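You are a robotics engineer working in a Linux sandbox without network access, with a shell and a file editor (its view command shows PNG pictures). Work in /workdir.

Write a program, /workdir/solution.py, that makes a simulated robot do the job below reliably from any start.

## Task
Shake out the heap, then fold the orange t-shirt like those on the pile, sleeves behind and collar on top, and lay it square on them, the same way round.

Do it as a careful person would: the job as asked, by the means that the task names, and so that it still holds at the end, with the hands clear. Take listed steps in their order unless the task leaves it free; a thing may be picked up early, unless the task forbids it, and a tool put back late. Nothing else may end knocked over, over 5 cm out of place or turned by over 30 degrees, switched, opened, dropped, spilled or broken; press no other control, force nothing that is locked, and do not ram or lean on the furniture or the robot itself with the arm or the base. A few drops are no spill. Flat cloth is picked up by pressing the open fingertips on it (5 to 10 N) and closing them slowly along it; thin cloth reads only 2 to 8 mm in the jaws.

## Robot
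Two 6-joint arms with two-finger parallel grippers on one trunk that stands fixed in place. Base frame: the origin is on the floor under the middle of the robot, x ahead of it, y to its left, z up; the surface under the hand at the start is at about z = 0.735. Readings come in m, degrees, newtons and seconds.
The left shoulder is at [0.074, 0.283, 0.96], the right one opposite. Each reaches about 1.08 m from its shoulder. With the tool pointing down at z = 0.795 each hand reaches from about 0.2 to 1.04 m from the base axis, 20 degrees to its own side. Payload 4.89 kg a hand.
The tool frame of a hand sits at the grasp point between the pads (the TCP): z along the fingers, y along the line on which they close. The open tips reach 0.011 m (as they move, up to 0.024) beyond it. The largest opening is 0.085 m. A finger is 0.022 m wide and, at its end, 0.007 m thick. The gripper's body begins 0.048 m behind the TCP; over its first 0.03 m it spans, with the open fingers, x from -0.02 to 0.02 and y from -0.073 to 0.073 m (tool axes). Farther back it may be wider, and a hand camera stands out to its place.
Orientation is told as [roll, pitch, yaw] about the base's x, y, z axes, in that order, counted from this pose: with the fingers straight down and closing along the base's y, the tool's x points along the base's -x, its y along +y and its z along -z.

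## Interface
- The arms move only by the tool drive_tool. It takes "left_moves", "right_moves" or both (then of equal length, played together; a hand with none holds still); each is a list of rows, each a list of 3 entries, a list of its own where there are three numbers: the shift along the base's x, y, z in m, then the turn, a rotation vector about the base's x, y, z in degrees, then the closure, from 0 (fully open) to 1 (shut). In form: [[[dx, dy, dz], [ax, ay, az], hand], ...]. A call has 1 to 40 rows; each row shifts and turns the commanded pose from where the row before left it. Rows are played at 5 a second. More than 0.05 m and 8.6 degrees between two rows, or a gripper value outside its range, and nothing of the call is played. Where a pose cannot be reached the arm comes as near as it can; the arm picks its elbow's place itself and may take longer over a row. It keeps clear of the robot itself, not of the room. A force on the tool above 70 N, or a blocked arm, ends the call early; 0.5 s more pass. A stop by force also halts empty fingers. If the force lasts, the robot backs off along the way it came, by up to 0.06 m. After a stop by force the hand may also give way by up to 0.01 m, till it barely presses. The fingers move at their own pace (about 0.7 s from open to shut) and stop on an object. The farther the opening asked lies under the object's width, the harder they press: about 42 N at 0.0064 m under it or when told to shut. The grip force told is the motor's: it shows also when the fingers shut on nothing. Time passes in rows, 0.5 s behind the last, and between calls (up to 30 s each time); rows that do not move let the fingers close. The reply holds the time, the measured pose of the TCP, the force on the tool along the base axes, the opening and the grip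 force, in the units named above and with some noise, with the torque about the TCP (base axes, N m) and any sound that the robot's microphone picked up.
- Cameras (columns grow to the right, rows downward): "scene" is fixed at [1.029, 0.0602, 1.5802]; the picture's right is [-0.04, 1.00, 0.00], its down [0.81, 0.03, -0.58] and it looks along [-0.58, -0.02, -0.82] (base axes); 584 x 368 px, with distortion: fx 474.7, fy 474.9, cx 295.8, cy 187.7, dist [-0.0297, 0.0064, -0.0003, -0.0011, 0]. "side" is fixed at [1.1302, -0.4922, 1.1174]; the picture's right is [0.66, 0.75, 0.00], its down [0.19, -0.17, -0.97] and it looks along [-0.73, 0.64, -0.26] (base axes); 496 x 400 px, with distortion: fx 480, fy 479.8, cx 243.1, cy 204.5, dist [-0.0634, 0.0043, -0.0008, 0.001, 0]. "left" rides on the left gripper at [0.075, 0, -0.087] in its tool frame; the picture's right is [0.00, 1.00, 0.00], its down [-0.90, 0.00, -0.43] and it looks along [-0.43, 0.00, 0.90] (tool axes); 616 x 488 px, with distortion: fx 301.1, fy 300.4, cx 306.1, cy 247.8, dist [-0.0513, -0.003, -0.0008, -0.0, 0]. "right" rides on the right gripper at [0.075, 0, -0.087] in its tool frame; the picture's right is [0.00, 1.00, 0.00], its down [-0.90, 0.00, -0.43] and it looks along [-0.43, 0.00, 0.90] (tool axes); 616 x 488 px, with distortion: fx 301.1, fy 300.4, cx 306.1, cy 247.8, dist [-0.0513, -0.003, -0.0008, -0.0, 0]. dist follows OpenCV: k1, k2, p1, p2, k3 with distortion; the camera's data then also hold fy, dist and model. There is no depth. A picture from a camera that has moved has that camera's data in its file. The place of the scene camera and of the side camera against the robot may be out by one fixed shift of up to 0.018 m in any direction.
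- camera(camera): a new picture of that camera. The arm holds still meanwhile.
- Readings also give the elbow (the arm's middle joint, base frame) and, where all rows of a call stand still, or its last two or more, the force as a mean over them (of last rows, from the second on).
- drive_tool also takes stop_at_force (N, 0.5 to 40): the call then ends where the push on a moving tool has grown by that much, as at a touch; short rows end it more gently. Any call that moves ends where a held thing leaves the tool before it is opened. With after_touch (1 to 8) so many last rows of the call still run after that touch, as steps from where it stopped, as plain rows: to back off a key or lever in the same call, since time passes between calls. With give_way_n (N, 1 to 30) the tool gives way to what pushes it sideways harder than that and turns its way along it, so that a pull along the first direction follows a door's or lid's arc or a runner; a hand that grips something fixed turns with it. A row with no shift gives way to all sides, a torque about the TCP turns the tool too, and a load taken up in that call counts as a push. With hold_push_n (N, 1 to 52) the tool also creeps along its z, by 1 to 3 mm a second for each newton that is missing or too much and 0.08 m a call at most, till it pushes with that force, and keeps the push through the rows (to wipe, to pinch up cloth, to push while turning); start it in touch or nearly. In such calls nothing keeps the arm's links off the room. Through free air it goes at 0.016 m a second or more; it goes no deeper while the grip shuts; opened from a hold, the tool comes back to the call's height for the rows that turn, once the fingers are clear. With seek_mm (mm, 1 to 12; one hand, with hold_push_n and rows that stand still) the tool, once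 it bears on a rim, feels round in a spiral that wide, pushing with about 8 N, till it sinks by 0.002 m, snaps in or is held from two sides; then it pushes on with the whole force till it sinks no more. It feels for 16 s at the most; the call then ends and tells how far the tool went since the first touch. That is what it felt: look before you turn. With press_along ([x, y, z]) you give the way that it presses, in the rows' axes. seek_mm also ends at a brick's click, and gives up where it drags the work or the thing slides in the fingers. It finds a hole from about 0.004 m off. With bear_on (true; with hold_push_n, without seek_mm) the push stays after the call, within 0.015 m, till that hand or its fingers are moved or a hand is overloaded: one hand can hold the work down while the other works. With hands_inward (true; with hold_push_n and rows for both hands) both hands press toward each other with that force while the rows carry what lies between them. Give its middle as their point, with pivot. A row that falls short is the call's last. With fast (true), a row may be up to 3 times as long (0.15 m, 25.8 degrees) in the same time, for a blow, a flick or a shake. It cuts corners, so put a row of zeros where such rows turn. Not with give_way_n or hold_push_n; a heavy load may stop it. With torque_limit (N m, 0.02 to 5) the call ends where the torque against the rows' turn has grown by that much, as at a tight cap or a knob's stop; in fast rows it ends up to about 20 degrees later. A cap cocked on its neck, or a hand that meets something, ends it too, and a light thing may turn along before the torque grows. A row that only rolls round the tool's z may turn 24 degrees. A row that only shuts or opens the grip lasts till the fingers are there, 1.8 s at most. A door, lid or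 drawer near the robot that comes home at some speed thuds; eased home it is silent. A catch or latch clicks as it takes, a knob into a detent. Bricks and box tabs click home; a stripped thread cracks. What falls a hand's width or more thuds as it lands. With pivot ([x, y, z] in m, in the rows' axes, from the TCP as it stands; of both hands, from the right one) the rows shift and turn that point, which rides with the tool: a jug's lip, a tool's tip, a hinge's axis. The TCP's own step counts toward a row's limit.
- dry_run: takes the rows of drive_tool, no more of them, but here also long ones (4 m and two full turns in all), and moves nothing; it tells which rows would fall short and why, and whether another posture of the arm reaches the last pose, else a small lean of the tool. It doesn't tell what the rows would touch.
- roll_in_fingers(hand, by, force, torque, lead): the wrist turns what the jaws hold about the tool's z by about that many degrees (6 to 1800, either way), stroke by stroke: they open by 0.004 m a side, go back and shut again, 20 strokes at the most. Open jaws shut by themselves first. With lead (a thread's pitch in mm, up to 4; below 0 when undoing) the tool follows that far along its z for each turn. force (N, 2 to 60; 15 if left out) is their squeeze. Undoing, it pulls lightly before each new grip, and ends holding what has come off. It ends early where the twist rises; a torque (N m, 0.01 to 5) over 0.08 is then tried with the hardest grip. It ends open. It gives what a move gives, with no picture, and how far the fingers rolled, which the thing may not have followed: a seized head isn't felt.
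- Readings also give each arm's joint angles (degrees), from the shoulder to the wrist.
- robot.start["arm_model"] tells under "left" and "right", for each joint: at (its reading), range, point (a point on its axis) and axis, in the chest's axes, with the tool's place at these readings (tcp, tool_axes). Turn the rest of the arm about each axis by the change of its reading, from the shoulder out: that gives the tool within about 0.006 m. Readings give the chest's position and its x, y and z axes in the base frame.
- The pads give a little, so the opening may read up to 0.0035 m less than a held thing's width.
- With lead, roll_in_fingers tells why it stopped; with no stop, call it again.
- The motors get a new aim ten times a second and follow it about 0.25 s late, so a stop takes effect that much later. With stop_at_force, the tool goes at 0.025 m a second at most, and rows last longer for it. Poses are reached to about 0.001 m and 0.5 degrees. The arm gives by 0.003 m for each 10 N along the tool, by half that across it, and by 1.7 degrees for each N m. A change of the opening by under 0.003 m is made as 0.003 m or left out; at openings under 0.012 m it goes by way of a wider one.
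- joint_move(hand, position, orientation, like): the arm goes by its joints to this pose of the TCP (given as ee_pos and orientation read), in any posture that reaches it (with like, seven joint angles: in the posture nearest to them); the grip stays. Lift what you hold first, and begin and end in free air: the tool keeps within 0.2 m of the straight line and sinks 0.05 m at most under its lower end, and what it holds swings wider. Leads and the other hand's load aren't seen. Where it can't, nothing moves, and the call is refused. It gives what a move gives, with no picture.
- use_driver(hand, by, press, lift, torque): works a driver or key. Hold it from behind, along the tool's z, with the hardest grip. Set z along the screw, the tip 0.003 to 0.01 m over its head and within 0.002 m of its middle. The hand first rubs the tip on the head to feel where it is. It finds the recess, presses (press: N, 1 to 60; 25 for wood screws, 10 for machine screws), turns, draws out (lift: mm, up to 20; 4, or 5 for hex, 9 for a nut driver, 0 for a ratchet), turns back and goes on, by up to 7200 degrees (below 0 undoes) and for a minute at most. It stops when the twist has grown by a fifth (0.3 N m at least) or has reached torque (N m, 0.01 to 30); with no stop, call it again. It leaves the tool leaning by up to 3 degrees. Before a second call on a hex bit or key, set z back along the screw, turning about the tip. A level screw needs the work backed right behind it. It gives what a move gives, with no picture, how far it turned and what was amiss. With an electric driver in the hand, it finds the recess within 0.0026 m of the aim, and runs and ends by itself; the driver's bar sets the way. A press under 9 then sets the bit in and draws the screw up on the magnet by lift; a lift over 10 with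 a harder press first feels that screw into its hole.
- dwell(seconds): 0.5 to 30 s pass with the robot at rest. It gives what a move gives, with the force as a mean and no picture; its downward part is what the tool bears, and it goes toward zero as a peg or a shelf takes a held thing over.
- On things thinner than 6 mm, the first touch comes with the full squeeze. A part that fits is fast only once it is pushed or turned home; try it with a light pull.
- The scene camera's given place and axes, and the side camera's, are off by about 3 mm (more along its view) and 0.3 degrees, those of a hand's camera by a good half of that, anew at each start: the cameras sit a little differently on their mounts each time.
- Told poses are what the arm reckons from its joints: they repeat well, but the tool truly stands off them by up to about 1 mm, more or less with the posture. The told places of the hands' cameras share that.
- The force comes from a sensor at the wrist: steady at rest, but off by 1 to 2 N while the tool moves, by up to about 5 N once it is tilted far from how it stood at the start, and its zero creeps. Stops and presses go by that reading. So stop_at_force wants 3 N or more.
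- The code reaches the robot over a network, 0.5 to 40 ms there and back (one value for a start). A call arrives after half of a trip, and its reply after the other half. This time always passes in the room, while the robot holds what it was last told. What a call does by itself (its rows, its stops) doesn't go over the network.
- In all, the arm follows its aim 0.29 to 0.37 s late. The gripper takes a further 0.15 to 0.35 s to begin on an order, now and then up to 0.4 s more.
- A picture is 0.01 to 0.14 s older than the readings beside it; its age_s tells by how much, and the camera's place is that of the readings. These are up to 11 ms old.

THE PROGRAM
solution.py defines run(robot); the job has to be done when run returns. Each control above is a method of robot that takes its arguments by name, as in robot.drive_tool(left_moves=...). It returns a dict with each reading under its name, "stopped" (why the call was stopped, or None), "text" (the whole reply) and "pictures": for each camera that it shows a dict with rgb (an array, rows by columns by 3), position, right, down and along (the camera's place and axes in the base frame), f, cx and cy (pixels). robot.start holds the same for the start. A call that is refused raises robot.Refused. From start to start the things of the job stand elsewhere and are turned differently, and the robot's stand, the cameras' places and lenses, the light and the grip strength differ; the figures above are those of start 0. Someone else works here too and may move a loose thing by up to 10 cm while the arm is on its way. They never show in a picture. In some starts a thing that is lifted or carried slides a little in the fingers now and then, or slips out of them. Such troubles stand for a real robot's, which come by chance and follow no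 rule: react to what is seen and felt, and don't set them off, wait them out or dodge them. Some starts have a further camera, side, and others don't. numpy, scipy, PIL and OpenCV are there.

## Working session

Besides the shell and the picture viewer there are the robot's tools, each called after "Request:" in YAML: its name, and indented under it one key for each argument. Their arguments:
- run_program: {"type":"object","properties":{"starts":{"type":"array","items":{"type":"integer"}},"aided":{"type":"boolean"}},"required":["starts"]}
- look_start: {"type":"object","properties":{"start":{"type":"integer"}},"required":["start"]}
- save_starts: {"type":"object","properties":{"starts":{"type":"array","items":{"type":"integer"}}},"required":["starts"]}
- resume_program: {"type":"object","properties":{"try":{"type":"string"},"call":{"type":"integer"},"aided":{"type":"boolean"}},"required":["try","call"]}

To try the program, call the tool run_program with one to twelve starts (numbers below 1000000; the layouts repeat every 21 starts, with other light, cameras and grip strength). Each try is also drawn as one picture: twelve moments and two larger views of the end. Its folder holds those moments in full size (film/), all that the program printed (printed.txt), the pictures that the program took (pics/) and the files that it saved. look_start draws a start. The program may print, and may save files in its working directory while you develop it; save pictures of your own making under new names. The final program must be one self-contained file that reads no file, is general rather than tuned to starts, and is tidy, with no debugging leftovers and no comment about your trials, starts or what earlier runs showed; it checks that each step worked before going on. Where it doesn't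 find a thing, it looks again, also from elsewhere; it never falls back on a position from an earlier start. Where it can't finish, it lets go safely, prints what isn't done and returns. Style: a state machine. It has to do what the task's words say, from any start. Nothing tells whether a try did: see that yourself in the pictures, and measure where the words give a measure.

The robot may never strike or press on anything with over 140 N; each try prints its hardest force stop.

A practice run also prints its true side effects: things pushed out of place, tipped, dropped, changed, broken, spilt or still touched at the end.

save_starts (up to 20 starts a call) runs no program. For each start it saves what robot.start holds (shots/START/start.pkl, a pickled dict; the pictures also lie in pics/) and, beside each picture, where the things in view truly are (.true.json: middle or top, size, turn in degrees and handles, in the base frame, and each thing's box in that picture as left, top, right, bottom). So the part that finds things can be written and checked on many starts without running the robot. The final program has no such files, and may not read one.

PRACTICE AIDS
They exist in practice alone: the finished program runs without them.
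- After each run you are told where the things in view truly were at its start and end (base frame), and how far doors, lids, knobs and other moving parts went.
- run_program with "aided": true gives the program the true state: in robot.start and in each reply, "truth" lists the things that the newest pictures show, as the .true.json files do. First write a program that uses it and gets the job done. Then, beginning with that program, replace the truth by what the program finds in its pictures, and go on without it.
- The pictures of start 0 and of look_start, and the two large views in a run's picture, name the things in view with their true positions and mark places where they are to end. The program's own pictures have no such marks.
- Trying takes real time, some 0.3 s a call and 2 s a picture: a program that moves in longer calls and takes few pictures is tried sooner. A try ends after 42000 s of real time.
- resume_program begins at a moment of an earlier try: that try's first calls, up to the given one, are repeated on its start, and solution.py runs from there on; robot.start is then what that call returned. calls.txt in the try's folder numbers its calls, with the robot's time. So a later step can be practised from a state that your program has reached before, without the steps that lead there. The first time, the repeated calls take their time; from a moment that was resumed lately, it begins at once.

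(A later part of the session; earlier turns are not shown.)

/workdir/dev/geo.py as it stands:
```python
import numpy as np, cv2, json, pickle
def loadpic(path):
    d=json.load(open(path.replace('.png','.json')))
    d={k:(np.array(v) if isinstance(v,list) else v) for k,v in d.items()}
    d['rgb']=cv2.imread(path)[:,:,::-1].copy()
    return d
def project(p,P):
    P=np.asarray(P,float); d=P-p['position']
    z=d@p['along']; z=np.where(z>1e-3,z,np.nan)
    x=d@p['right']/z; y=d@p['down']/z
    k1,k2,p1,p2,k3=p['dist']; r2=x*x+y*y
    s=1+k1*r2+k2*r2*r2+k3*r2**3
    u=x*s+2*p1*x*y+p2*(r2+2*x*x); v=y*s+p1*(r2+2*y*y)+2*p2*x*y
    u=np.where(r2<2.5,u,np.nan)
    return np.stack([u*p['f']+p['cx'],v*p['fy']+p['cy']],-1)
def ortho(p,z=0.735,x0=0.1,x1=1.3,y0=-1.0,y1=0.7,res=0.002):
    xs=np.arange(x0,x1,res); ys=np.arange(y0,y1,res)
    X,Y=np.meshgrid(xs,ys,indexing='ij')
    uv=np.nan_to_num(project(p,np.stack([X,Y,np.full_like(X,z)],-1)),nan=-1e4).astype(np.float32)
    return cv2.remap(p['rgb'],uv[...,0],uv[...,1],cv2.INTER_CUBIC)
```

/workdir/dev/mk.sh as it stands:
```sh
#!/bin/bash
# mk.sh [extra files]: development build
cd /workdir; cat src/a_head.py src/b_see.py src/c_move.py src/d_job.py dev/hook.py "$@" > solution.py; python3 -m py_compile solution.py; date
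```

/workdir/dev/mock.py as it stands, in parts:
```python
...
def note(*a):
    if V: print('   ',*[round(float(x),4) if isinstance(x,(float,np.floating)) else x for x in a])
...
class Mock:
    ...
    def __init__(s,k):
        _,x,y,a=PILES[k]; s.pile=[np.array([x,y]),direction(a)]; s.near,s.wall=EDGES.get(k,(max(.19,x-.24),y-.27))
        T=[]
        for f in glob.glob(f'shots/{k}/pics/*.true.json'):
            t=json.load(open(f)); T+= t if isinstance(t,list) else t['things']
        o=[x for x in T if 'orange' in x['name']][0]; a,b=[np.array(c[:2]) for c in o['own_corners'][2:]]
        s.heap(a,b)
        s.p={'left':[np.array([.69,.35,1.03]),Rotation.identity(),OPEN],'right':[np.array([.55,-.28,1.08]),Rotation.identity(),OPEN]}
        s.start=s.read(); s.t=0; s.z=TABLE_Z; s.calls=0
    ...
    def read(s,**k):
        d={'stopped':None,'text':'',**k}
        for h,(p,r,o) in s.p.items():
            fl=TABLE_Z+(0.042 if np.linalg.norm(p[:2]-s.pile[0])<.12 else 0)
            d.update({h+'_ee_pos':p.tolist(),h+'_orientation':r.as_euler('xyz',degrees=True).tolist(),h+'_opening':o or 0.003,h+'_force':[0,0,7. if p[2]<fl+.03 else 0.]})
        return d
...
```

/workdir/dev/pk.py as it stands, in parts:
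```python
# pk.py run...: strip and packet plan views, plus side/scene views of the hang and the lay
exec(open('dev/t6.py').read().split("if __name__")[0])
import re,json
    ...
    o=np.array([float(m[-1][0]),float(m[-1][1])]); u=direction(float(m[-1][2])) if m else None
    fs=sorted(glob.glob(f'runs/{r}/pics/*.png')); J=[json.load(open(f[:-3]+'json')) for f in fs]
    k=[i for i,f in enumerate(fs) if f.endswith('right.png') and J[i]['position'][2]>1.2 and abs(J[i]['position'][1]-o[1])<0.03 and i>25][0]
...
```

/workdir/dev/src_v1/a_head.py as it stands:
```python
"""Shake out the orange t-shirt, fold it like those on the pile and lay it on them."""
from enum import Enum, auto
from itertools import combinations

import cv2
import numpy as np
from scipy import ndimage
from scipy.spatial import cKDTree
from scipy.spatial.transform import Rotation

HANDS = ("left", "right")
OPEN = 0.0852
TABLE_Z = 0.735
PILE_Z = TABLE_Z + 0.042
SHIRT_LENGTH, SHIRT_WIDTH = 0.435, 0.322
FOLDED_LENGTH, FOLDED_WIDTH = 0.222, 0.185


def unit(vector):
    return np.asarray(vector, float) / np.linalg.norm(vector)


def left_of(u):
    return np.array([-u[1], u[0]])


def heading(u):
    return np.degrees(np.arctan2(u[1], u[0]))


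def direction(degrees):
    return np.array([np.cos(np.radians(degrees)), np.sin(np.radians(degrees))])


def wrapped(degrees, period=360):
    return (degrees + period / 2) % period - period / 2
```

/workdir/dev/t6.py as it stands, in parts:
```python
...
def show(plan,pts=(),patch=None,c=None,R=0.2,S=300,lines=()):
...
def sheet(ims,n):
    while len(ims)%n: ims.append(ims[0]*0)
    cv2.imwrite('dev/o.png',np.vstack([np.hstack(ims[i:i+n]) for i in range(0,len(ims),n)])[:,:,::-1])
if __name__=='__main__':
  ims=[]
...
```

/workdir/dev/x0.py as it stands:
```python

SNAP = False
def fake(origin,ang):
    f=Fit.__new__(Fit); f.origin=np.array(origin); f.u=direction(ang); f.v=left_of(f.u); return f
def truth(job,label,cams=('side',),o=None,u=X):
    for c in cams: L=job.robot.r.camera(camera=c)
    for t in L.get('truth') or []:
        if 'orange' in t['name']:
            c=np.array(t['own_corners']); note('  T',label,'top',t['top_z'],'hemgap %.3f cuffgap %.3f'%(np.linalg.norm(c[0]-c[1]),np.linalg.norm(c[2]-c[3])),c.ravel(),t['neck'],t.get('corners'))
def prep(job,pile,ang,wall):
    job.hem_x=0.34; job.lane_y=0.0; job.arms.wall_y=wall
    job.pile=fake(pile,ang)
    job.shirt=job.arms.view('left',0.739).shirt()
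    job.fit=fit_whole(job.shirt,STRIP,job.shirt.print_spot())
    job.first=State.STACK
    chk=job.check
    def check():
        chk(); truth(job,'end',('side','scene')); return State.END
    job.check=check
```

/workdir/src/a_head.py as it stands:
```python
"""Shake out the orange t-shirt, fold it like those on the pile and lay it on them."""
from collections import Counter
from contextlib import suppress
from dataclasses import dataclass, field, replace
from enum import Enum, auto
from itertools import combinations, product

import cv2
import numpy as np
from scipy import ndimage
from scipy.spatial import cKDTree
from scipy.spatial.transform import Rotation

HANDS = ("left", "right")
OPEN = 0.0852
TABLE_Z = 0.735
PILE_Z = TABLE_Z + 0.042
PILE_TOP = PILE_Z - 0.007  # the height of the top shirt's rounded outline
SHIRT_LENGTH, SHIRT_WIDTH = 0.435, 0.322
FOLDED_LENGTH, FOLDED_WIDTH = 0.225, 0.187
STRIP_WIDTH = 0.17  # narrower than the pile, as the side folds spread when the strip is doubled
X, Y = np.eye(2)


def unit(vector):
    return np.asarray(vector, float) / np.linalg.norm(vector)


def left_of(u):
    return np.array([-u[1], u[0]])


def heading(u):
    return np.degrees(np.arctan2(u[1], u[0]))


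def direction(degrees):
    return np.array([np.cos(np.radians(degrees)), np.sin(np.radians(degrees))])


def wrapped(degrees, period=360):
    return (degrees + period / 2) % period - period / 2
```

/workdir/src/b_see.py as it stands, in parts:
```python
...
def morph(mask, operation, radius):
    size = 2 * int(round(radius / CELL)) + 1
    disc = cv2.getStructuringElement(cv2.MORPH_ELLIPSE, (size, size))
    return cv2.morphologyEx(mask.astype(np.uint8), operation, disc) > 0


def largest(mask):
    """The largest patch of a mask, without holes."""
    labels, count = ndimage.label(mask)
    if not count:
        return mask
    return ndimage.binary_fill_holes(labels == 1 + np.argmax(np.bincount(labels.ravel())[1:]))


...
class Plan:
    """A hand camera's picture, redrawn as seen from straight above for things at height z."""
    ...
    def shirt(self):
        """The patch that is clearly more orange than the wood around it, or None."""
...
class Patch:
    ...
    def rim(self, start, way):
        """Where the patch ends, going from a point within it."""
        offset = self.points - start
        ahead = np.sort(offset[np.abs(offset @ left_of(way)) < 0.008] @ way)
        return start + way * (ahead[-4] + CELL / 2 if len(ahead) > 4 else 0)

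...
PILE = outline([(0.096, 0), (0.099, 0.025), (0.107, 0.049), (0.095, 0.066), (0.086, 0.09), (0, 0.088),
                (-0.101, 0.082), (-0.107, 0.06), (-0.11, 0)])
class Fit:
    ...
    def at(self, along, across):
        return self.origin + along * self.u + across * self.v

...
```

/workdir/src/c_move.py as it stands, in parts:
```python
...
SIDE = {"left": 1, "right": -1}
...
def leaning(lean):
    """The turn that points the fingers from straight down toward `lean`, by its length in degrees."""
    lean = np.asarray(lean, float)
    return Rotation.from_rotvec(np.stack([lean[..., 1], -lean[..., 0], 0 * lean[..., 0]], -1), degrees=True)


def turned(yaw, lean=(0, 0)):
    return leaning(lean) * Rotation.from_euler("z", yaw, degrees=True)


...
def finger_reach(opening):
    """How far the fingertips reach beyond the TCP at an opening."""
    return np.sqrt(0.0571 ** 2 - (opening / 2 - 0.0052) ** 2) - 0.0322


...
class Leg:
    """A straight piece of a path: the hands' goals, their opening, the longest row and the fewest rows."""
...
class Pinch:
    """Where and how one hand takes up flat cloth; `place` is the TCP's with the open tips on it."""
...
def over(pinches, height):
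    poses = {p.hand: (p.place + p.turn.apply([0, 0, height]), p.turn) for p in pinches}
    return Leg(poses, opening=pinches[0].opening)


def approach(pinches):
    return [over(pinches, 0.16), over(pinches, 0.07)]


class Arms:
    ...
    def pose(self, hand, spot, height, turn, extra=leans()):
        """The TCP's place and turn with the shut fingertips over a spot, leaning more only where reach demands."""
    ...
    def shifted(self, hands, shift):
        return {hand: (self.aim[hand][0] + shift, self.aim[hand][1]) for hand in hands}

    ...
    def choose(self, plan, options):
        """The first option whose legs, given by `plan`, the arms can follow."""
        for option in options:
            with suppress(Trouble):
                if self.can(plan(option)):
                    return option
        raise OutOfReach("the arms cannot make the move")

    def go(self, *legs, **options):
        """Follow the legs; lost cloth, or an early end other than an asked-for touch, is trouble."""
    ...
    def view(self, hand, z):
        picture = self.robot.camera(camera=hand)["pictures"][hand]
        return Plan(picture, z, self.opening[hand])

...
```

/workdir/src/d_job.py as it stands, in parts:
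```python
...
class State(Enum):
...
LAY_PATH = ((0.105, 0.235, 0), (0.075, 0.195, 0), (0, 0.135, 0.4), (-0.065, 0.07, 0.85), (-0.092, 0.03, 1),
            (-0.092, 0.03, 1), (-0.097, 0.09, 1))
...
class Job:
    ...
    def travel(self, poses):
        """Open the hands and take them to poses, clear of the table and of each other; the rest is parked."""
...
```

```bash
cd /workdir; grep -v "truth" runs/018_start12/log.txt | cut -c1-260; ls runs/018_start12/pics | grep png | tr '\n' ' '
cat > dev/xs.py <<'EOF'
# xs.py run ox oy ang: crops of all pictures of an experiment run around the cloth, and the last plan view
exec(open('dev/t6.py').read().split("if __name__")[0])
import json
from geo import project
r=sys.argv[1]; o=np.array([float(sys.argv[2]),float(sys.argv[3])]); u=direction(float(sys.argv[4])); sel=sys.argv[5] if len(sys.argv)>5 else None
fs=sorted(glob.glob(f'runs/{r}/pics/*.png'))
if sel: fs=[f for f in fs if int(f.split('/')[-1][:3]) in eval(sel)]
ims=[]; S=380
for f in fs:
    p=loadpic(f); n=f.split('/')[-1][:-4]
    if 'left' in n or 'right' in n:
        if p['position'][2]>1.18 and p['along'][2]<-0.9:
            near=np.linalg.norm(p['position'][:2]-o)<0.15
            pl=Plan(p,PILE_Z+0.018 if near else 0.745); s=pl.shirt()
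            im=show(pl,c=o if near or not s else s.centre,R=0.16 if near else 0.25,S=S,lines=[o+PILE[:,:2]@np.vstack([u,left_of(u)])])
        else: im=cv2.resize(p['rgb'][20:400,116:496],(S,S))
    else:
        a=np.log(p['rgb']+4.); m=((a[...,0]-a[...,2])>0.85)&(p['rgb'][...,0]>130)
        try:
            t=[t for t in json.load(open(f[:-3]+'true.json'))['things'] if 'orange' in t['name']][0]; b=t['box']
        except Exception:
            m=largest(morph(m,cv2.MORPH_OPEN,0.004)); ys,xs=np.nonzero(m); b=[xs.min(),ys.min(),xs.max(),ys.max()] if len(xs) else [0,0,400,400]
        cx,cy=(b[0]+b[2])//2,(b[1]+b[3])//2; h=int(max(b[2]-b[0],b[3]-b[1],120)*0.62)
        im=cv2.resize(cv2.copyMakeBorder(p['rgb'],400,400,400,400,0)[cy+400-h:cy+400+h,cx+400-h:cx+400+h],(S,S),interpolation=cv2.INTER_CUBIC)
    im=im.copy(); cv2.putText(im,n,(4,16),0,0.55,(255,255,255),1); ims.append(im)
sheet(ims,4)
EOF
python3 dev/xs.py 018_start12 0.44 -0.523 26.08
```

```text
== STACK
edges [array([0.556, 0.051]), array([ 0.557, -0.117])]
 #2 t=95.5 r4 l[0.557 0.034 0.827][  0 -12 -90] Fz0.5 o50.0 g0 r[ 0.557 -0.099  0.829][  0 -12  90] Fz0.7 o50.3 g0 
 #3 t=97.1 r10 l[0.557 0.019 0.761][  0 -12 -90] Fz3.7 o50.3 g1 r[ 0.557 -0.085  0.76 ][  0 -12  90] Fz1.9 o50.3 g1 
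 #4 t=98.0 r13 l[0.558 0.019 0.76 ][  0 -12 -90] Fz5.9 o50.3 g1 r[ 0.557 -0.085  0.76 ][  0 -12  90] Fz5.4 o50.3 g0 
 #5 t=98.9 r13 l[0.557 0.019 0.76 ][  0 -12 -90] Fz8.4 o50.3 g1 r[ 0.557 -0.085  0.76 ][  0 -12  90] Fz7.8 o50.7 g1 
  T pressed top 0.766 hemgap 0.030 cuffgap 0.052 [ 0.348 -0.012  0.738  0.36  -0.04   0.737  0.69   0.022  0.736  0.699 -0.029  0.74 ] [0.769, -0.028, 0.737] [[0.755, -0.113, 0.75], [0.759, 0.058, 0.75], [0.347, 0.053, 0.741], [0.35, -0.108, 0.737]]
 #6 t=107.7 r134 l[0.558 0.019 0.764][  0 -12 -90] Fz9.1 o7.2 g11 r[ 0.557 -0.085  0.763][  0 -12  90] Fz6.9 o3.6 g30 
  T closed top 0.767 hemgap 0.031 cuffgap 0.053 [ 0.369 -0.014  0.739  0.38  -0.043  0.737  0.673  0.021  0.736  0.683 -0.031  0.74 ] [0.751, -0.03, 0.737] [[0.735, -0.116, 0.752], [0.741, 0.055, 0.753], [0.368, 0.052, 0.743], [0.372, -0.113, 0.737]]
 #7 t=109.2 r24 l[0.567 0.022 0.858][  0 -12 -90] Fz-0.8 o6.8 g10 r[ 0.566 -0.088  0.859][  0 -12  90] Fz-0.5 o3.2 g30 
  T 0.1 top 0.858 hemgap 0.031 cuffgap 0.056 [ 0.417 -0.015  0.739  0.428 -0.044  0.737  0.645  0.023  0.736  0.652 -0.032  0.74 ] [0.727, -0.03, 0.737] [[0.714, -0.115, 0.75], [0.716, 0.058, 0.741], [0.416, 0.05, 0.739], [0.417, -0.111, 0.737]]
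 #8 t=110.7 r19 l[0.557 0.022 1.048][  0 -12 -90] Fz-0.1 o6.8 g10 r[ 0.556 -0.088  1.049][  0 -12  90] Fz-0.2 o3.2 g30 
  T 0.29 top 1.047 hemgap 0.065 cuffgap 0.041 [ 0.542 -0.007  0.829  0.537 -0.072  0.833  0.552 -0.026  0.861  0.573 -0.054  0.883] [0.579, -0.025, 0.822] [[0.611, -0.107, 0.85], [0.597, 0.054, 0.844], [0.513, 0.041, 0.836], [0.514, -0.115, 0.84]]
   dry left hand would fall short: row 5 (row 5: the arm would meet the other arm; short by 0.043 m and 0.0 degrees; another posture of the arm reaches the last pose) | right hand would fall short: row 5 (row 5: the arm would meet the other arm; short by 0.038
   dry left hand would fall short: row 5 (row 5: the arm would meet the other arm; short by 0.014 m and 0.0 degrees; another posture of the arm reaches the last pose) | right hand would fall short: row 5 (row 5: the arm would meet the other arm; short by 0.014
lean -16
 #12 t=115.2 r50 l[ 0.509 -0.423  1.033][ -1 -23 -64] Fz-1.3 o6.8 g10 r[ 0.559 -0.525  1.035][  0 -12 116] Fz0.4 o3.2 g30 
  T before top 1.035 hemgap 0.060 cuffgap 0.042 [ 0.51  -0.465  0.816  0.537 -0.519  0.818  0.529 -0.472  0.848  0.558 -0.49   0.872] [0.545, -0.461, 0.811] [[0.615, -0.512, 0.837], [0.531, -0.394, 0.842], [0.468, -0.432, 0.822], [0.534, -0.566, 0.824]]
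 #13 t=118.5 r57 l[ 0.34  -0.511  0.828][-17 -13 -61] Fz-0.9 o6.5 g10 r[ 0.387 -0.61   0.83 ][ 16 -12 113] Fz0.8 o3.2 g30 
  T laid top 0.831 hemgap 0.066 cuffgap 0.039 [ 0.476 -0.476  0.782  0.502 -0.537  0.781  0.481 -0.495  0.786  0.492 -0.531  0.797] [0.521, -0.473, 0.78] [[0.555, -0.554, 0.792], [0.474, -0.401, 0.786], [0.308, -0.499, 0.793], [0.381, -0.64, 0.8]]
 #14 t=120.9 r29 l[ 0.334 -0.512  0.888][-18 -15 -60] Fz-1.0 o35.5 g0 r[ 0.382 -0.611  0.89 ][ 16 -12 113] Fz-0.1 o35.2 g0 
== CHECK
 #16 t=126.8 r7 l[0.521 0.38  1.078][0 0 0] Fz0.8 o85.1 g0 r[ 0.526 -0.521  1.134][ 0 12  0] Fz-0.2 o85.1 g0 
packet [-0.118  0.112 -0.097  0.101] [0.23  0.199] 0.8298 [ 0.387 -0.546] None
  T end top 0.822 hemgap 0.066 cuffgap 0.039 [ 0.476 -0.476  0.78   0.502 -0.537  0.781  0.482 -0.495  0.786  0.493 -0.531  0.796] [0.521, -0.473, 0.78] [[0.557, -0.552, 0.789], [0.474, -0.401, 0.785], [0.298, -0.502, 0.791], [0.364, -0.648, 0.783]]
090_left.png 096_side.png 099_left.png 100_side.png 102_side.png 104_left.png 105_scene.png 106_side.png 111_scene.png 112_side.png 114_scene.png 115_side.png 120_right.png 121_side.png 122_scene.png 123_scene.png 
```

View /workdir/dev/o.png

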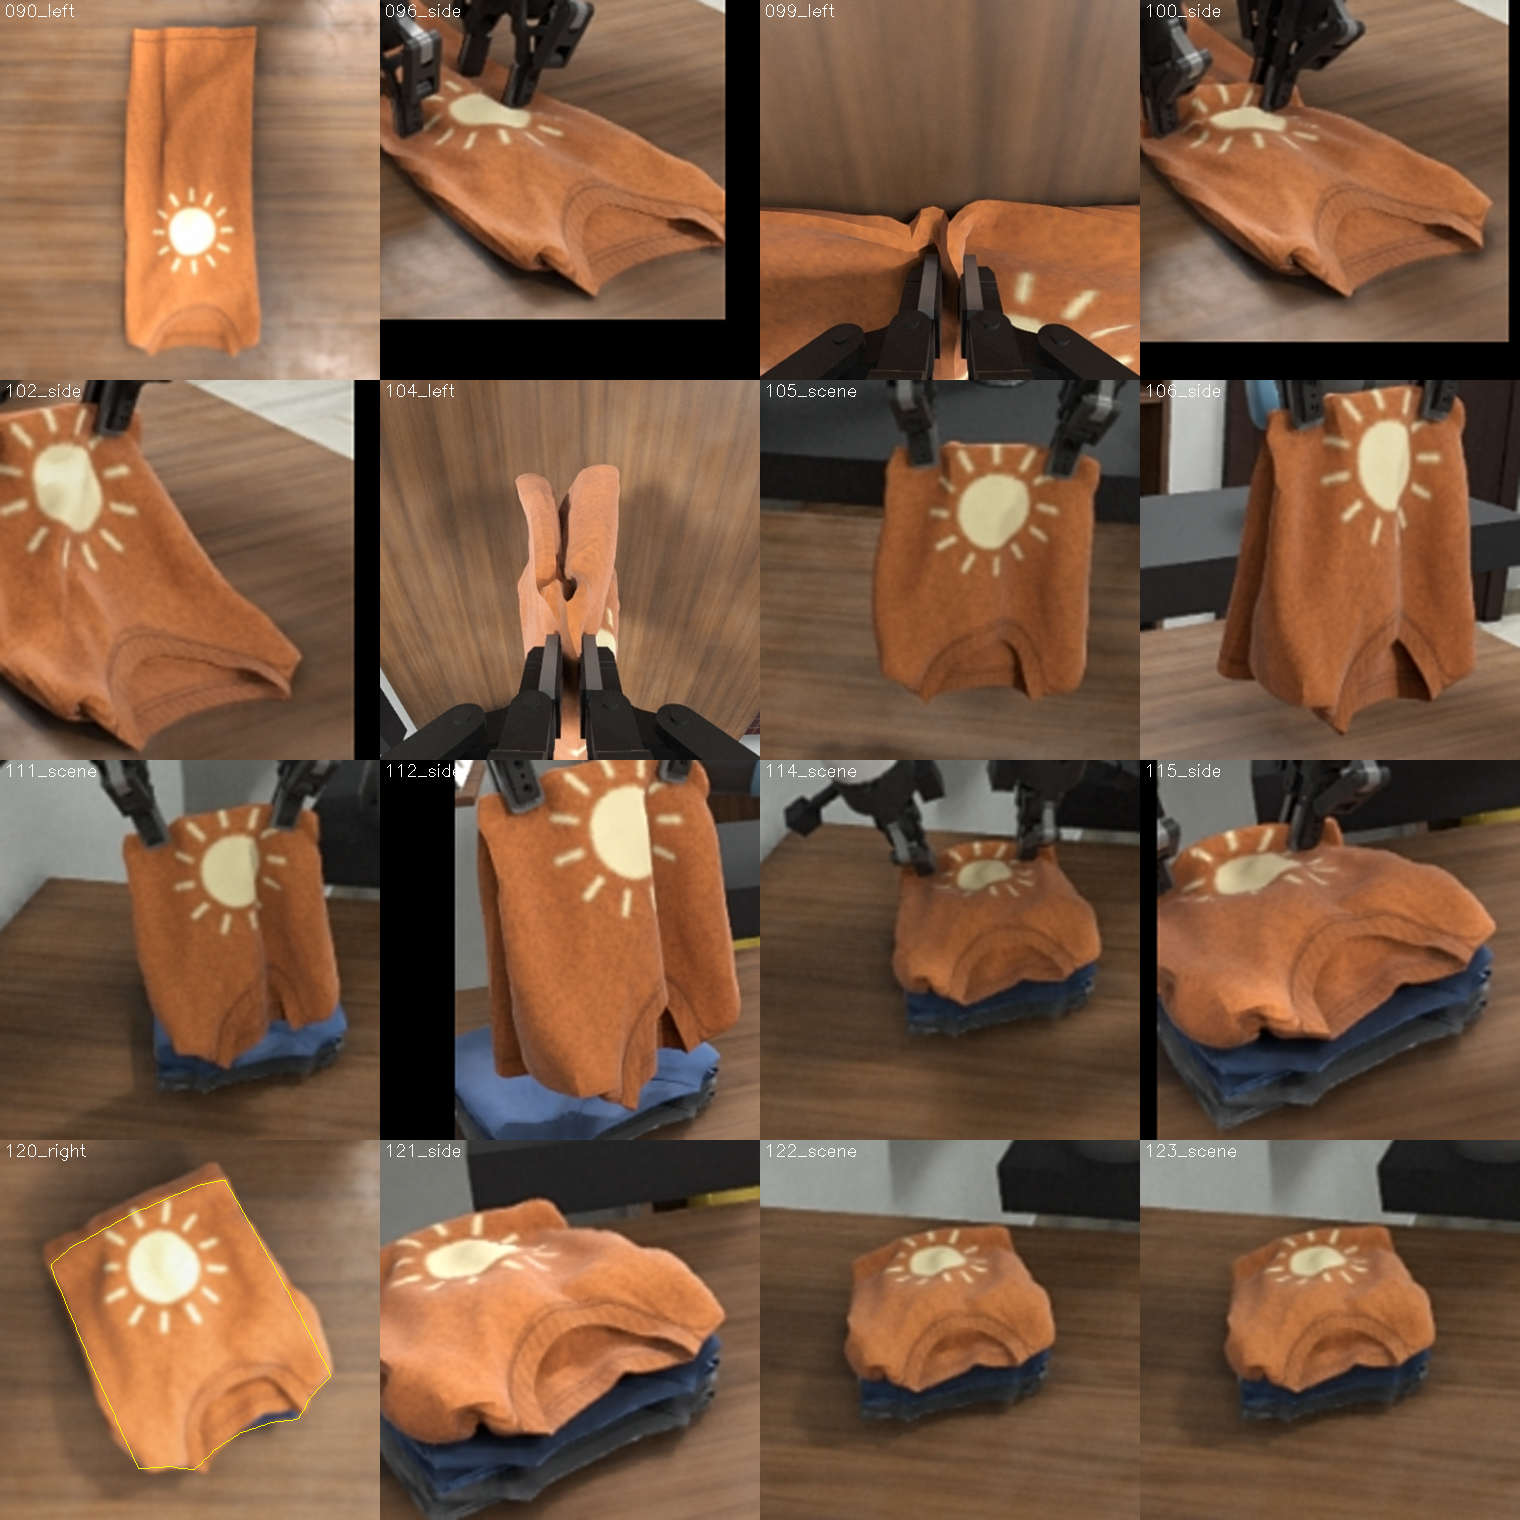

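```bash
cd /workdir; cat > dev/x1.py <<'EOF'
P=dict(half=0.05,tilts=(24,12),opening=0.066,press=9,ramp=3,fold=0.222,pat=True)
def setup(job):
    prep(job,[0.44,-0.523],26.08,-0.86)
    self=job; arms=job.arms
    def doubled(spot, u, height, half_span, lean=0, tilts=(0, 0), step=0.048):
        poses = {}
        for hand, tilt in zip(HANDS, tilts):
            out = SIDE[hand] * left_of(u)
            turn = leaning(lean * u) * turned(heading(u) - SIDE[hand] * 90, -tilt * out)
            poses[hand] = self.arms.pose(hand, spot + half_span * out, height, turn, np.array(sorted(range(-30, 31, 2), key=abs))[:, None]*u)
        return Leg(poses, step=step)
    self.doubled=doubled
    def stack():
        fit=self.fit; half=P['half']; T=P['tilts']
        fold = fit.near(0, 0) - P['fold'] * fit.u
        edges = [self.shirt.rim(fold, SIDE[hand] * fit.v) for hand in HANDS]
        middle=np.mean(edges,axis=0); note('edges',edges)
        pinches=[]
        for hand,tilt in zip(HANDS,T):
            out=SIDE[hand]*fit.v; yaw=heading(fit.u) - SIDE[hand] * 90
            turn=turned(yaw,-tilt*out); up=turn.apply([0,0,1]); spot=middle+half*out
            clearance = finger_reach(P['opening']) * up[2] + 0.011 * np.linalg.norm(up[:2]) - 0.0005
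            pinches.append(Pinch(hand,spot,yaw,P['opening'],np.array([*(spot + 0.012 * up[:2]), TABLE_Z + 0.0005 + clearance]),turn))
        arms.go(*approach(pinches))
        rest = {hand: arms.reading[hand + "_force"][2] for hand in HANDS}
        arms.go(over(pinches, 0.012), replace(over(pinches, 0.0), rows=2))
        for _ in range(5):
            push = {hand: arms.reading[hand + "_force"][2] - rest[hand] for hand in HANDS}
            if all(abs(force-P['press'])<2.5 for force in push.values()): break
            arms.go(Leg({hand: arms.shifted([hand], [0, 0, (push[hand] - P['press']) / 3500])[hand] for hand in HANDS}))
        ops=np.linspace(P['opening'],0,P['ramp']+1)[1:]
        arms.holding=pinches
        arms.go(*(Leg(arms.shifted(HANDS,[0,0,finger_reach(o)-finger_reach(P['opening'])]),opening=o) for o in ops),Leg())
        truth(job,'closed',('left','right'))
        arms.go(self.doubled(middle + 0.01 * fit.u, fit.u, 0.1, half,0,T),self.doubled(middle, fit.u, 0.29, half,0,T)); truth(job,'0.29',('scene','side'))
        def lay(lean,margin=0):
            legs = [self.doubled(self.pile.at(along - share * margin, 0), self.pile.u, PILE_Z - TABLE_Z + height,
                             half - share * margin / 2, share * lean, T, 0.03) for along, height, share in LAY_PATH]
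            legs[-2].opening, legs[-2].rows = 0.035, 2
            return legs
        lean=arms.choose(lambda l: lay(l,0.01),(0,-8,-16,-24,-32)); note('lean',lean)
        legs=lay(lean)
        arms.go(legs[0],Leg(rows=2)); truth(job,'before',('scene','side'))
        arms.go(*legs[1:-2]); truth(job,'laid',('side',))
        arms.holding=[]; arms.go(*legs[-2:])
        return State.CHECK
    job.stack=stack
    job.recover=lambda: State.END
    chk=job.check
    def check():
        chk()
        if P['pat']:
            pile=self.pile
            for along,across in ((0.03,0.07),(0.03,-0.07),(-0.08,0)):
                turn=turned(heading(pile.u)+90 if across else heading(pile.u))
                up=Leg({'right':arms.pose('right',pile.at(along,across),0.11,turn)},opening=0.06)
                arms.go(up,Leg({'right':arms.pose('right',pile.at(along,across),0.042+0.003-0.006,turn)},step=0.02),Leg(rows=2)); arms.go(up)
                truth(job,'pat',('side',))
            chk()
        return State.END
    job.check=check
EOF
dev/mk.sh dev/x0.py dev/x1.py
```

```text
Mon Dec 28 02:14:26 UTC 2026
```

Request:
resume_program:
  try: "017_start12"
  call: 73
  aided: true

```text
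start 12: the program ran to its end; ended at 125 s after 27 calls; force stops 0; side effects: none; picture: runs/019_start12/film.png
truly, at the start (base frame, m): orange t-shirt middle [0.611, -0.178, 0.767], its own corners (two of the hem, then the upper outer ends) [[0.595, -0.1, 0.736], [0.613, -0.171, 0.736], [0.52, -0.24, 0.736], [0.679, -0.113, 0.736]], the middle of its top edge [0.6, -0.264, 0.74], 21% lying open; folded blue t-shirt middle [0.439, -0.522, 0.766], turned -65.0 degrees; folded grey t-shirt middle [0.443, -0.529, 0.745], turned -66.0 degrees
truly, at the end (base frame, m): orange t-shirt middle [0.411, -0.536, 0.793], its own corners (two of the hem, then the upper outer ends) [[0.464, -0.477, 0.781], [0.485, -0.536, 0.783], [0.454, -0.5, 0.786], [0.479, -0.542, 0.796]], the middle of its top edge [0.518, -0.479, 0.778], 28% lying open; folded blue t-shirt middle [0.439, -0.522, 0.766], turned -65.0 degrees; folded grey t-shirt middle [0.443, -0.529, 0.745], turned -66.0 degrees
CHECK: a move ended early (stopped in row 2 (right hand): the held thing left the tool; the commanded pose is now the measured one)
The shirt lies folded on the pile.
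```

```bash
cd /workdir; R=$(ls runs | tail -1); grep -v "truth" runs/$R/log.txt | cut -c1-200; python3 dev/xs.py $R 0.44 -0.523 26.08
```

```text
== STACK
edges [array([0.556, 0.051]), array([ 0.557, -0.117])]
 #2 t=95.7 r4 l[0.557 0.05  0.819][  0 -24 -90] Fz-0.5 o65.9 g0 r[ 0.557 -0.099  0.824][  0 -12  90] Fz0.7 o66.3 g0 
 #3 t=97.2 r10 l[0.558 0.021 0.758][  0 -24 -90] Fz6.0 o66.9 g2 r[ 0.557 -0.086  0.756][  0 -12  90] Fz3.8 o66.9 g0 
 #4 t=98.2 r11 l[0.558 0.021 0.758][  0 -24 -90] Fz6.4 o66.9 g2 r[ 0.557 -0.086  0.756][  0 -12  90] Fz8.4 o67.3 g2 
 #5 t=101.3 r44 l[0.558 0.021 0.765][  0 -24 -90] Fz6.7 o8.0 g20 r[ 0.557 -0.085  0.763][  0 -12  90] Fz7.5 o4.0 g30 
  T closed top 0.775 hemgap 0.032 cuffgap 0.054 [ 0.374 -0.016  0.739  0.386 -0.046  0.737  0.667  0.02   0.736  0.677 -0.033  0.74 ] [0.742, -0.031, 0.737] [[0.727, -0.118, 0.754], [0.731, 0.053, 0.7
 #6 t=103.5 r31 l[0.556 0.026 1.047][  0 -24 -90] Fz-0.9 o7.6 g20 r[ 0.556 -0.088  1.049][  0 -12  90] Fz-0.4 o4.0 g30 
  T 0.29 top 1.052 hemgap 0.048 cuffgap 0.046 [ 0.533 -0.013  0.839  0.541 -0.06   0.843  0.554 -0.02   0.878  0.574 -0.057  0.897] [0.582, -0.026, 0.833] [[0.606, -0.111, 0.86], [0.589, 0.044, 0.849]
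   dry left hand would fall short: row 4, 5 (row 4: the arm would meet the other arm; short by 0.03 m and 0.0 degrees; another posture of the arm reaches the last pose) | right hand would fall short: 
   dry left hand would fall short: row 5 (row 5: the arm would meet the other arm; short by 0.042 m and 1.0 degrees; another posture of the arm reaches the last pose) | right hand would fall short: ro
lean -16
 #10 t=108.0 r60 l[ 0.509 -0.423  1.033][  0 -24 -64] Fz-0.7 o7.6 g19 r[ 0.558 -0.526  1.036][  0 -12 116] Fz-0.1 o4.0 g30 
  T before top 1.039 hemgap 0.055 cuffgap 0.046 [ 0.506 -0.463  0.824  0.531 -0.512  0.829  0.527 -0.469  0.863  0.559 -0.495  0.883] [0.547, -0.465, 0.819] [[0.611, -0.528, 0.846], [0.527, -0.394, 0.
 #11 t=111.3 r58 l[ 0.337 -0.508  0.828][-17 -23 -57] Fz-0.8 o7.2 g18 r[ 0.387 -0.61   0.83 ][ 16 -12 113] Fz1.0 o4.0 g30 
  T laid top 0.836 hemgap 0.062 cuffgap 0.050 [ 0.464 -0.477  0.781  0.484 -0.536  0.783  0.453 -0.501  0.786  0.478 -0.543  0.796] [0.519, -0.48, 0.778] [[0.548, -0.564, 0.792], [0.466, -0.409, 0.79]
 #12 t=113.6 r34 l[ 0.332 -0.51   0.888][-17 -23 -57] Fz-1.3 o35.5 g0 r[ 0.382 -0.612  0.891][ 16 -12 113] Fz-0.1 o35.2 g0 
== CHECK
 #14 t=118.6 r6 l[0.521 0.38  1.078][0 0 0] Fz0.9 o84.7 g0 r[ 0.527 -0.522  1.135][ 0 12  0] Fz-0.3 o84.7 g0 
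packet [-0.13   0.104 -0.1    0.092] [0.234 0.192] 0.8463 [ 0.381 -0.552] None
  T end top 0.823 hemgap 0.063 cuffgap 0.049 [ 0.464 -0.477  0.781  0.485 -0.536  0.783  0.454 -0.501  0.786  0.479 -0.542  0.796] [0.519, -0.48, 0.778] [[0.55, -0.564, 0.79], [0.466, -0.408, 0.789], 
 #16 t=124.3 r34 r[ 0.436 -0.447  0.801][  1   0 116] Fz13.9 o61.2 g5 
 #17 t=125.4 r15 r[ 0.436 -0.447  0.868][  0   0 116] Fz-0.3 o59.3 g0 stopped in row 2 (right hand): the held thing left the tool; the commanded pose is now the measured one stopped in row 2 (right ha
!! a move ended early (stopped in row 2 (right hand): the held thing left the tool; the commanded pose is now the measured one)
== RECOVER
```

View /workdir/dev/o.png

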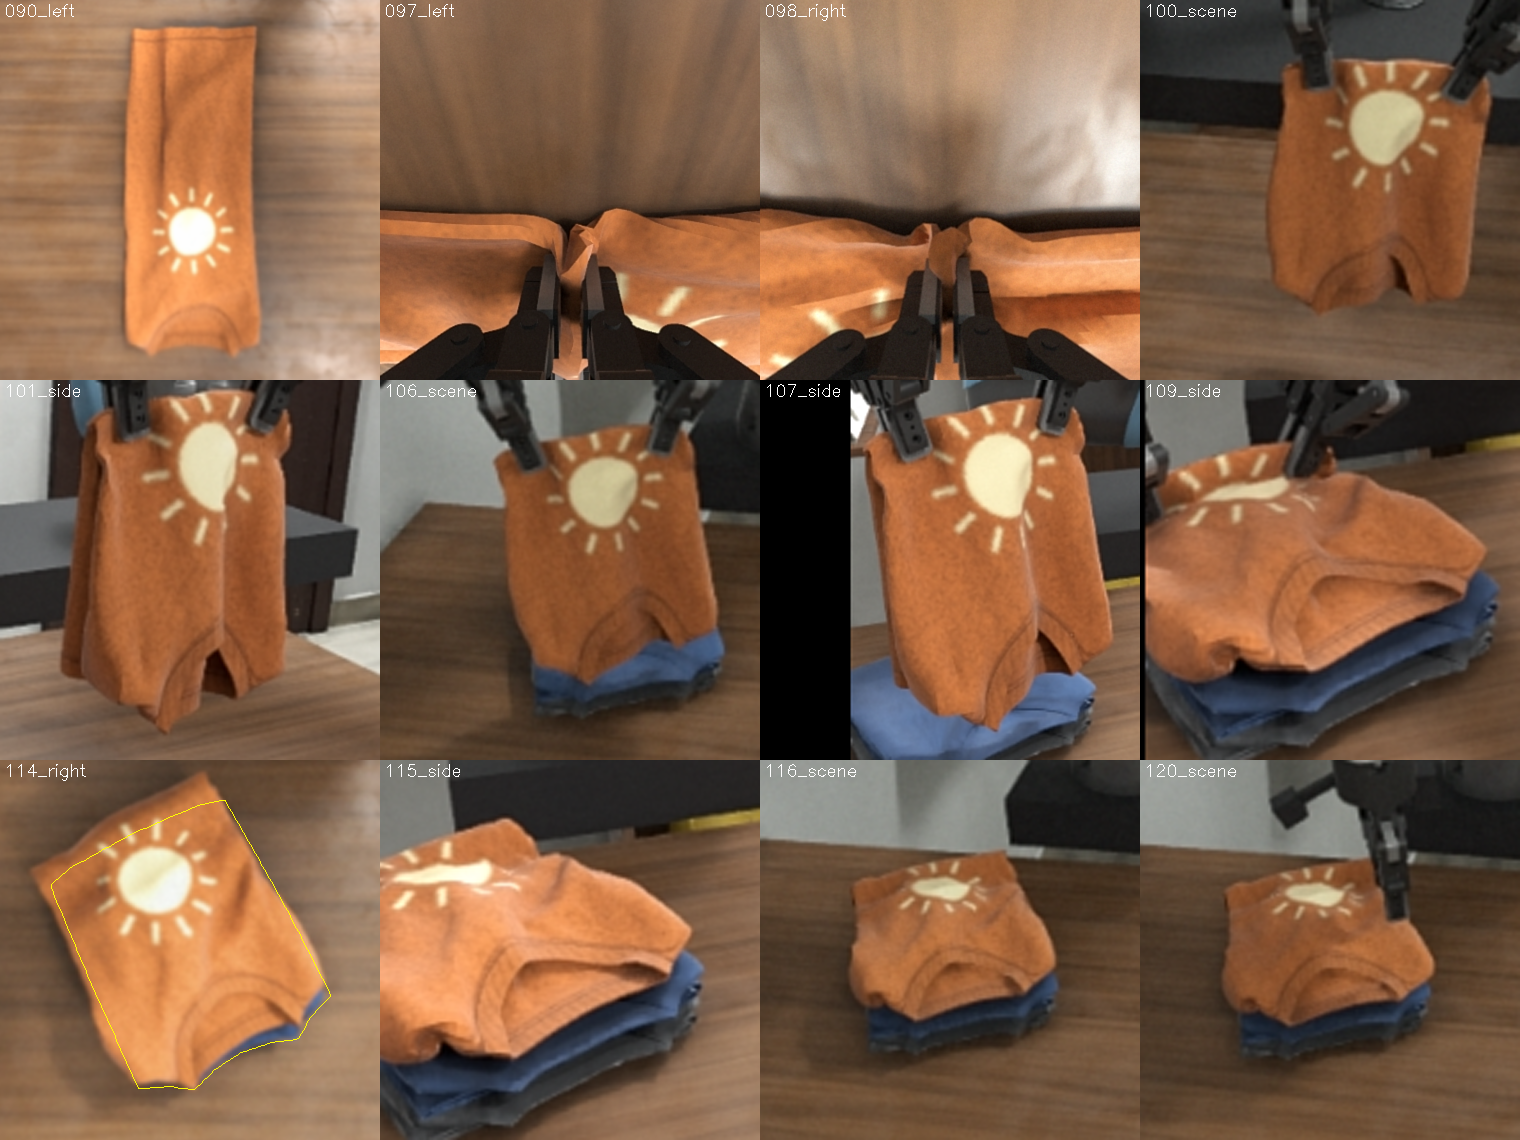

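```bash
cd /workdir; python3 - <<'EOF'
s=open('dev/x1.py').read()
s=s.replace("P=dict(half=0.05,tilts=(24,12),opening=0.066,press=9,ramp=3,fold=0.222,pat=True)","P=dict(half=0.054,tilts=(24,12),opening=0.06,press=9,ramp=3,fold=0.222,spread=0.004,untilt=3,shift=0.008,again=True)")
s=s.replace("""        truth(job,'closed',('left','right'))
""","""        half+=P['spread']; T=np.array(T)-P['untilt']
""")
s=s.replace("self.pile.at(along - share * margin, 0)","self.pile.at(along + P['shift'] - share * margin, 0)")
s=s[:s.index("        if P['pat']")]+"""        pile=self.pile
        self.travel({'left':arms.pose('left',pile.at(0,0.24),0.06,turned(heading(pile.u)-90,-50*pile.v))}); arms.view('left',0.79)
        self.travel({'right':arms.pose('right',pile.at(0.22,0),0.1,turned(heading(pile.u),-10*pile.u))}); arms.view('right',0.79)
        return State.END
    job.check=check
"""
open('dev/x1.py','w').write(s)
EOF
dev/mk.sh dev/x0.py dev/x1.py
```

```text
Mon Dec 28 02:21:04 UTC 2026
```

Request:
resume_program:
  try: "017_start12"
  call: 73
  aided: true

```text
start 12: the program ran to its end; ended at 128 s after 29 calls; force stops 0; side effects: none; picture: runs/020_start12/film.png
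truly, at the start (base frame, m): orange t-shirt middle [0.611, -0.178, 0.767], its own corners (two of the hem, then the upper outer ends) [[0.595, -0.1, 0.736], [0.613, -0.171, 0.736], [0.52, -0.24, 0.736], [0.679, -0.113, 0.736]], the middle of its top edge [0.6, -0.264, 0.74], 21% lying open; folded blue t-shirt middle [0.439, -0.522, 0.766], turned -65.0 degrees; folded grey t-shirt middle [0.443, -0.529, 0.745], turned -66.0 degrees
truly, at the end (base frame, m): orange t-shirt middle [0.422, -0.53, 0.794], its own corners (two of the hem, then the upper outer ends) [[0.478, -0.464, 0.785], [0.506, -0.534, 0.783], [0.494, -0.507, 0.784], [0.487, -0.519, 0.792]], the middle of its top edge [0.522, -0.472, 0.778], 28% lying open; folded blue t-shirt middle [0.439, -0.522, 0.766], turned -65.0 degrees; folded grey t-shirt middle [0.443, -0.529, 0.745], turned -66.0 degrees
The shirt lies folded on the pile.
```

```bash
cd /workdir; R=$(ls runs | tail -1); grep -v "truth" runs/$R/log.txt | cut -c1-200; python3 dev/xs.py $R 0.44 -0.523 26.08
```

```text
== STACK
edges [array([0.556, 0.051]), array([ 0.557, -0.117])]
 #2 t=95.8 r4 l[0.557 0.054 0.821][  0 -24 -90] Fz-0.3 o60.0 g0 r[ 0.557 -0.103  0.825][  0 -12  90] Fz0.6 o60.4 g0 
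 #3 t=97.3 r10 l[0.557 0.026 0.759][  0 -24 -90] Fz5.0 o60.8 g2 r[ 0.557 -0.089  0.758][  0 -12  90] Fz5.0 o60.8 g1 
 #4 t=98.2 r11 l[0.557 0.026 0.759][  0 -24 -90] Fz8.2 o60.8 g2 r[ 0.557 -0.089  0.757][  0 -12  90] Fz8.0 o60.8 g1 
 #5 t=101.3 r48 l[0.558 0.025 0.764][  0 -24 -90] Fz6.2 o6.8 g22 r[ 0.557 -0.088  0.763][  0 -12  90] Fz7.6 o3.6 g30 
 #6 t=103.4 r36 l[0.557 0.034 1.047][  0 -21 -90] Fz-0.6 o6.5 g22 r[ 0.556 -0.094  1.049][ 0 -9 90] Fz-0.5 o3.6 g30 
  T 0.29 top 1.05 hemgap 0.064 cuffgap 0.022 [ 0.541 -0.006  0.836  0.543 -0.07   0.841  0.565 -0.04   0.868  0.574 -0.049  0.886] [0.584, -0.028, 0.83] [[0.601, 0.054, 0.848], [0.513, 0.048, 0.844], 
   dry left hand would fall short: row 4, 5 (row 4: the arm would meet the other arm; short by 0.016 m and 0.0 degrees; another posture of the arm reaches the last pose) | right hand would fall short:
   dry left hand would fall short: row 5, 6 (row 5: the arm would meet the other arm; short by 0.035 m and 1.0 degrees; another posture of the arm reaches the last pose) | right hand would fall short:
lean -16
 #10 t=107.8 r55 l[ 0.514 -0.413  1.033][  0 -21 -64] Fz-0.3 o6.5 g22 r[ 0.569 -0.528  1.035][  0  -9 116] Fz0.1 o3.6 g29 
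  T before top 1.036 hemgap 0.068 cuffgap 0.022 [ 0.517 -0.453  0.822  0.548 -0.513  0.827  0.553 -0.476  0.854  0.564 -0.481  0.872] [0.56, -0.46, 0.816] [[0.619, -0.524, 0.845], [0.544, -0.378, 0.83
 #11 t=111.1 r59 l[ 0.342 -0.498  0.828][-17 -20 -58] Fz-0.9 o6.5 g21 r[ 0.397 -0.611  0.83 ][ 16  -9 114] Fz0.7 o3.6 g30 
  T laid top 0.832 hemgap 0.076 cuffgap 0.015 [ 0.477 -0.464  0.785  0.506 -0.534  0.784  0.493 -0.507  0.785  0.487 -0.519  0.792] [0.521, -0.472, 0.778] [[0.555, -0.559, 0.788], [0.474, -0.399, 0.79
 #12 t=113.5 r35 l[ 0.337 -0.499  0.887][-17 -20 -58] Fz-0.6 o35.2 g0 r[ 0.393 -0.613  0.89 ][ 16  -9 114] Fz0.0 o34.8 g0 
== CHECK
 #14 t=118.5 r7 l[0.521 0.381 1.077][0 0 0] Fz0.4 o84.7 g0 r[ 0.527 -0.521  1.133][ 0 12  0] Fz-0.1 o85.1 g0 
packet [-0.118  0.111 -0.103  0.1  ] [0.229 0.203] 0.8478 [ 0.389 -0.549] None
  T end top 0.821 hemgap 0.075 cuffgap 0.016 [ 0.478 -0.464  0.785  0.506 -0.534  0.783  0.494 -0.507  0.784  0.487 -0.519  0.792] [0.522, -0.472, 0.778] [[0.556, -0.56, 0.802], [0.476, -0.399, 0.795]
 #17 t=123.0 r5 l[ 0.327 -0.289  0.809][  0 -50 -64] Fz-0.7 o84.7 g0 r[ 0.521 -0.379  1.078][0 0 0] Fz0.2 o85.1 g0 
 #20 t=127.5 r5 l[0.521 0.38  1.077][0 0 0] Fz1.3 o84.7 g0 r[ 0.642 -0.424  0.857][ 0 10 26] Fz0.4 o85.1 g0 
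```

View /workdir/dev/o.png

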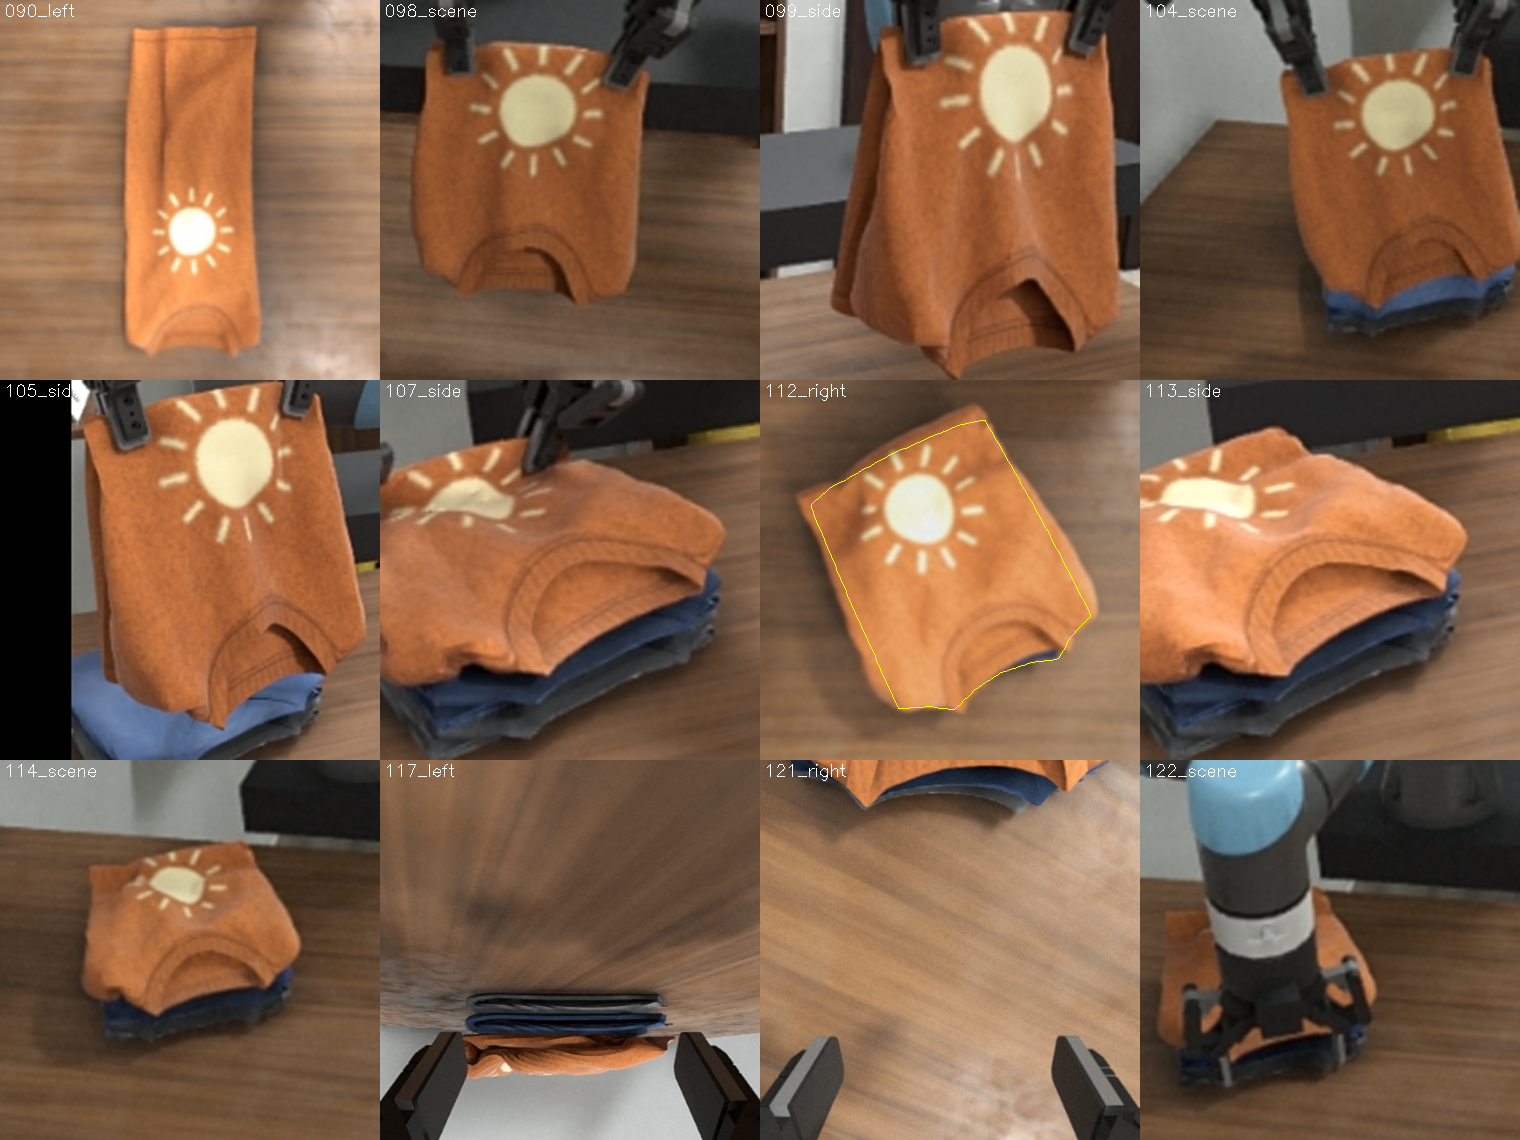

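```bash
cd /workdir; python3 -c "
import cv2,numpy as np
a=cv2.imread('runs/020_start12/pics/117_left.png')[230:360,180:430][::-1,::-1]
b=cv2.imread('runs/020_start12/pics/112_right.png')[20:340,150:470]
cv2.imwrite('dev/o.png',np.hstack([cv2.resize(a,(1000,520),interpolation=cv2.INTER_CUBIC),cv2.resize(b,(520,520),interpolation=cv2.INTER_CUBIC)]))"
```

```text
(no output)
```

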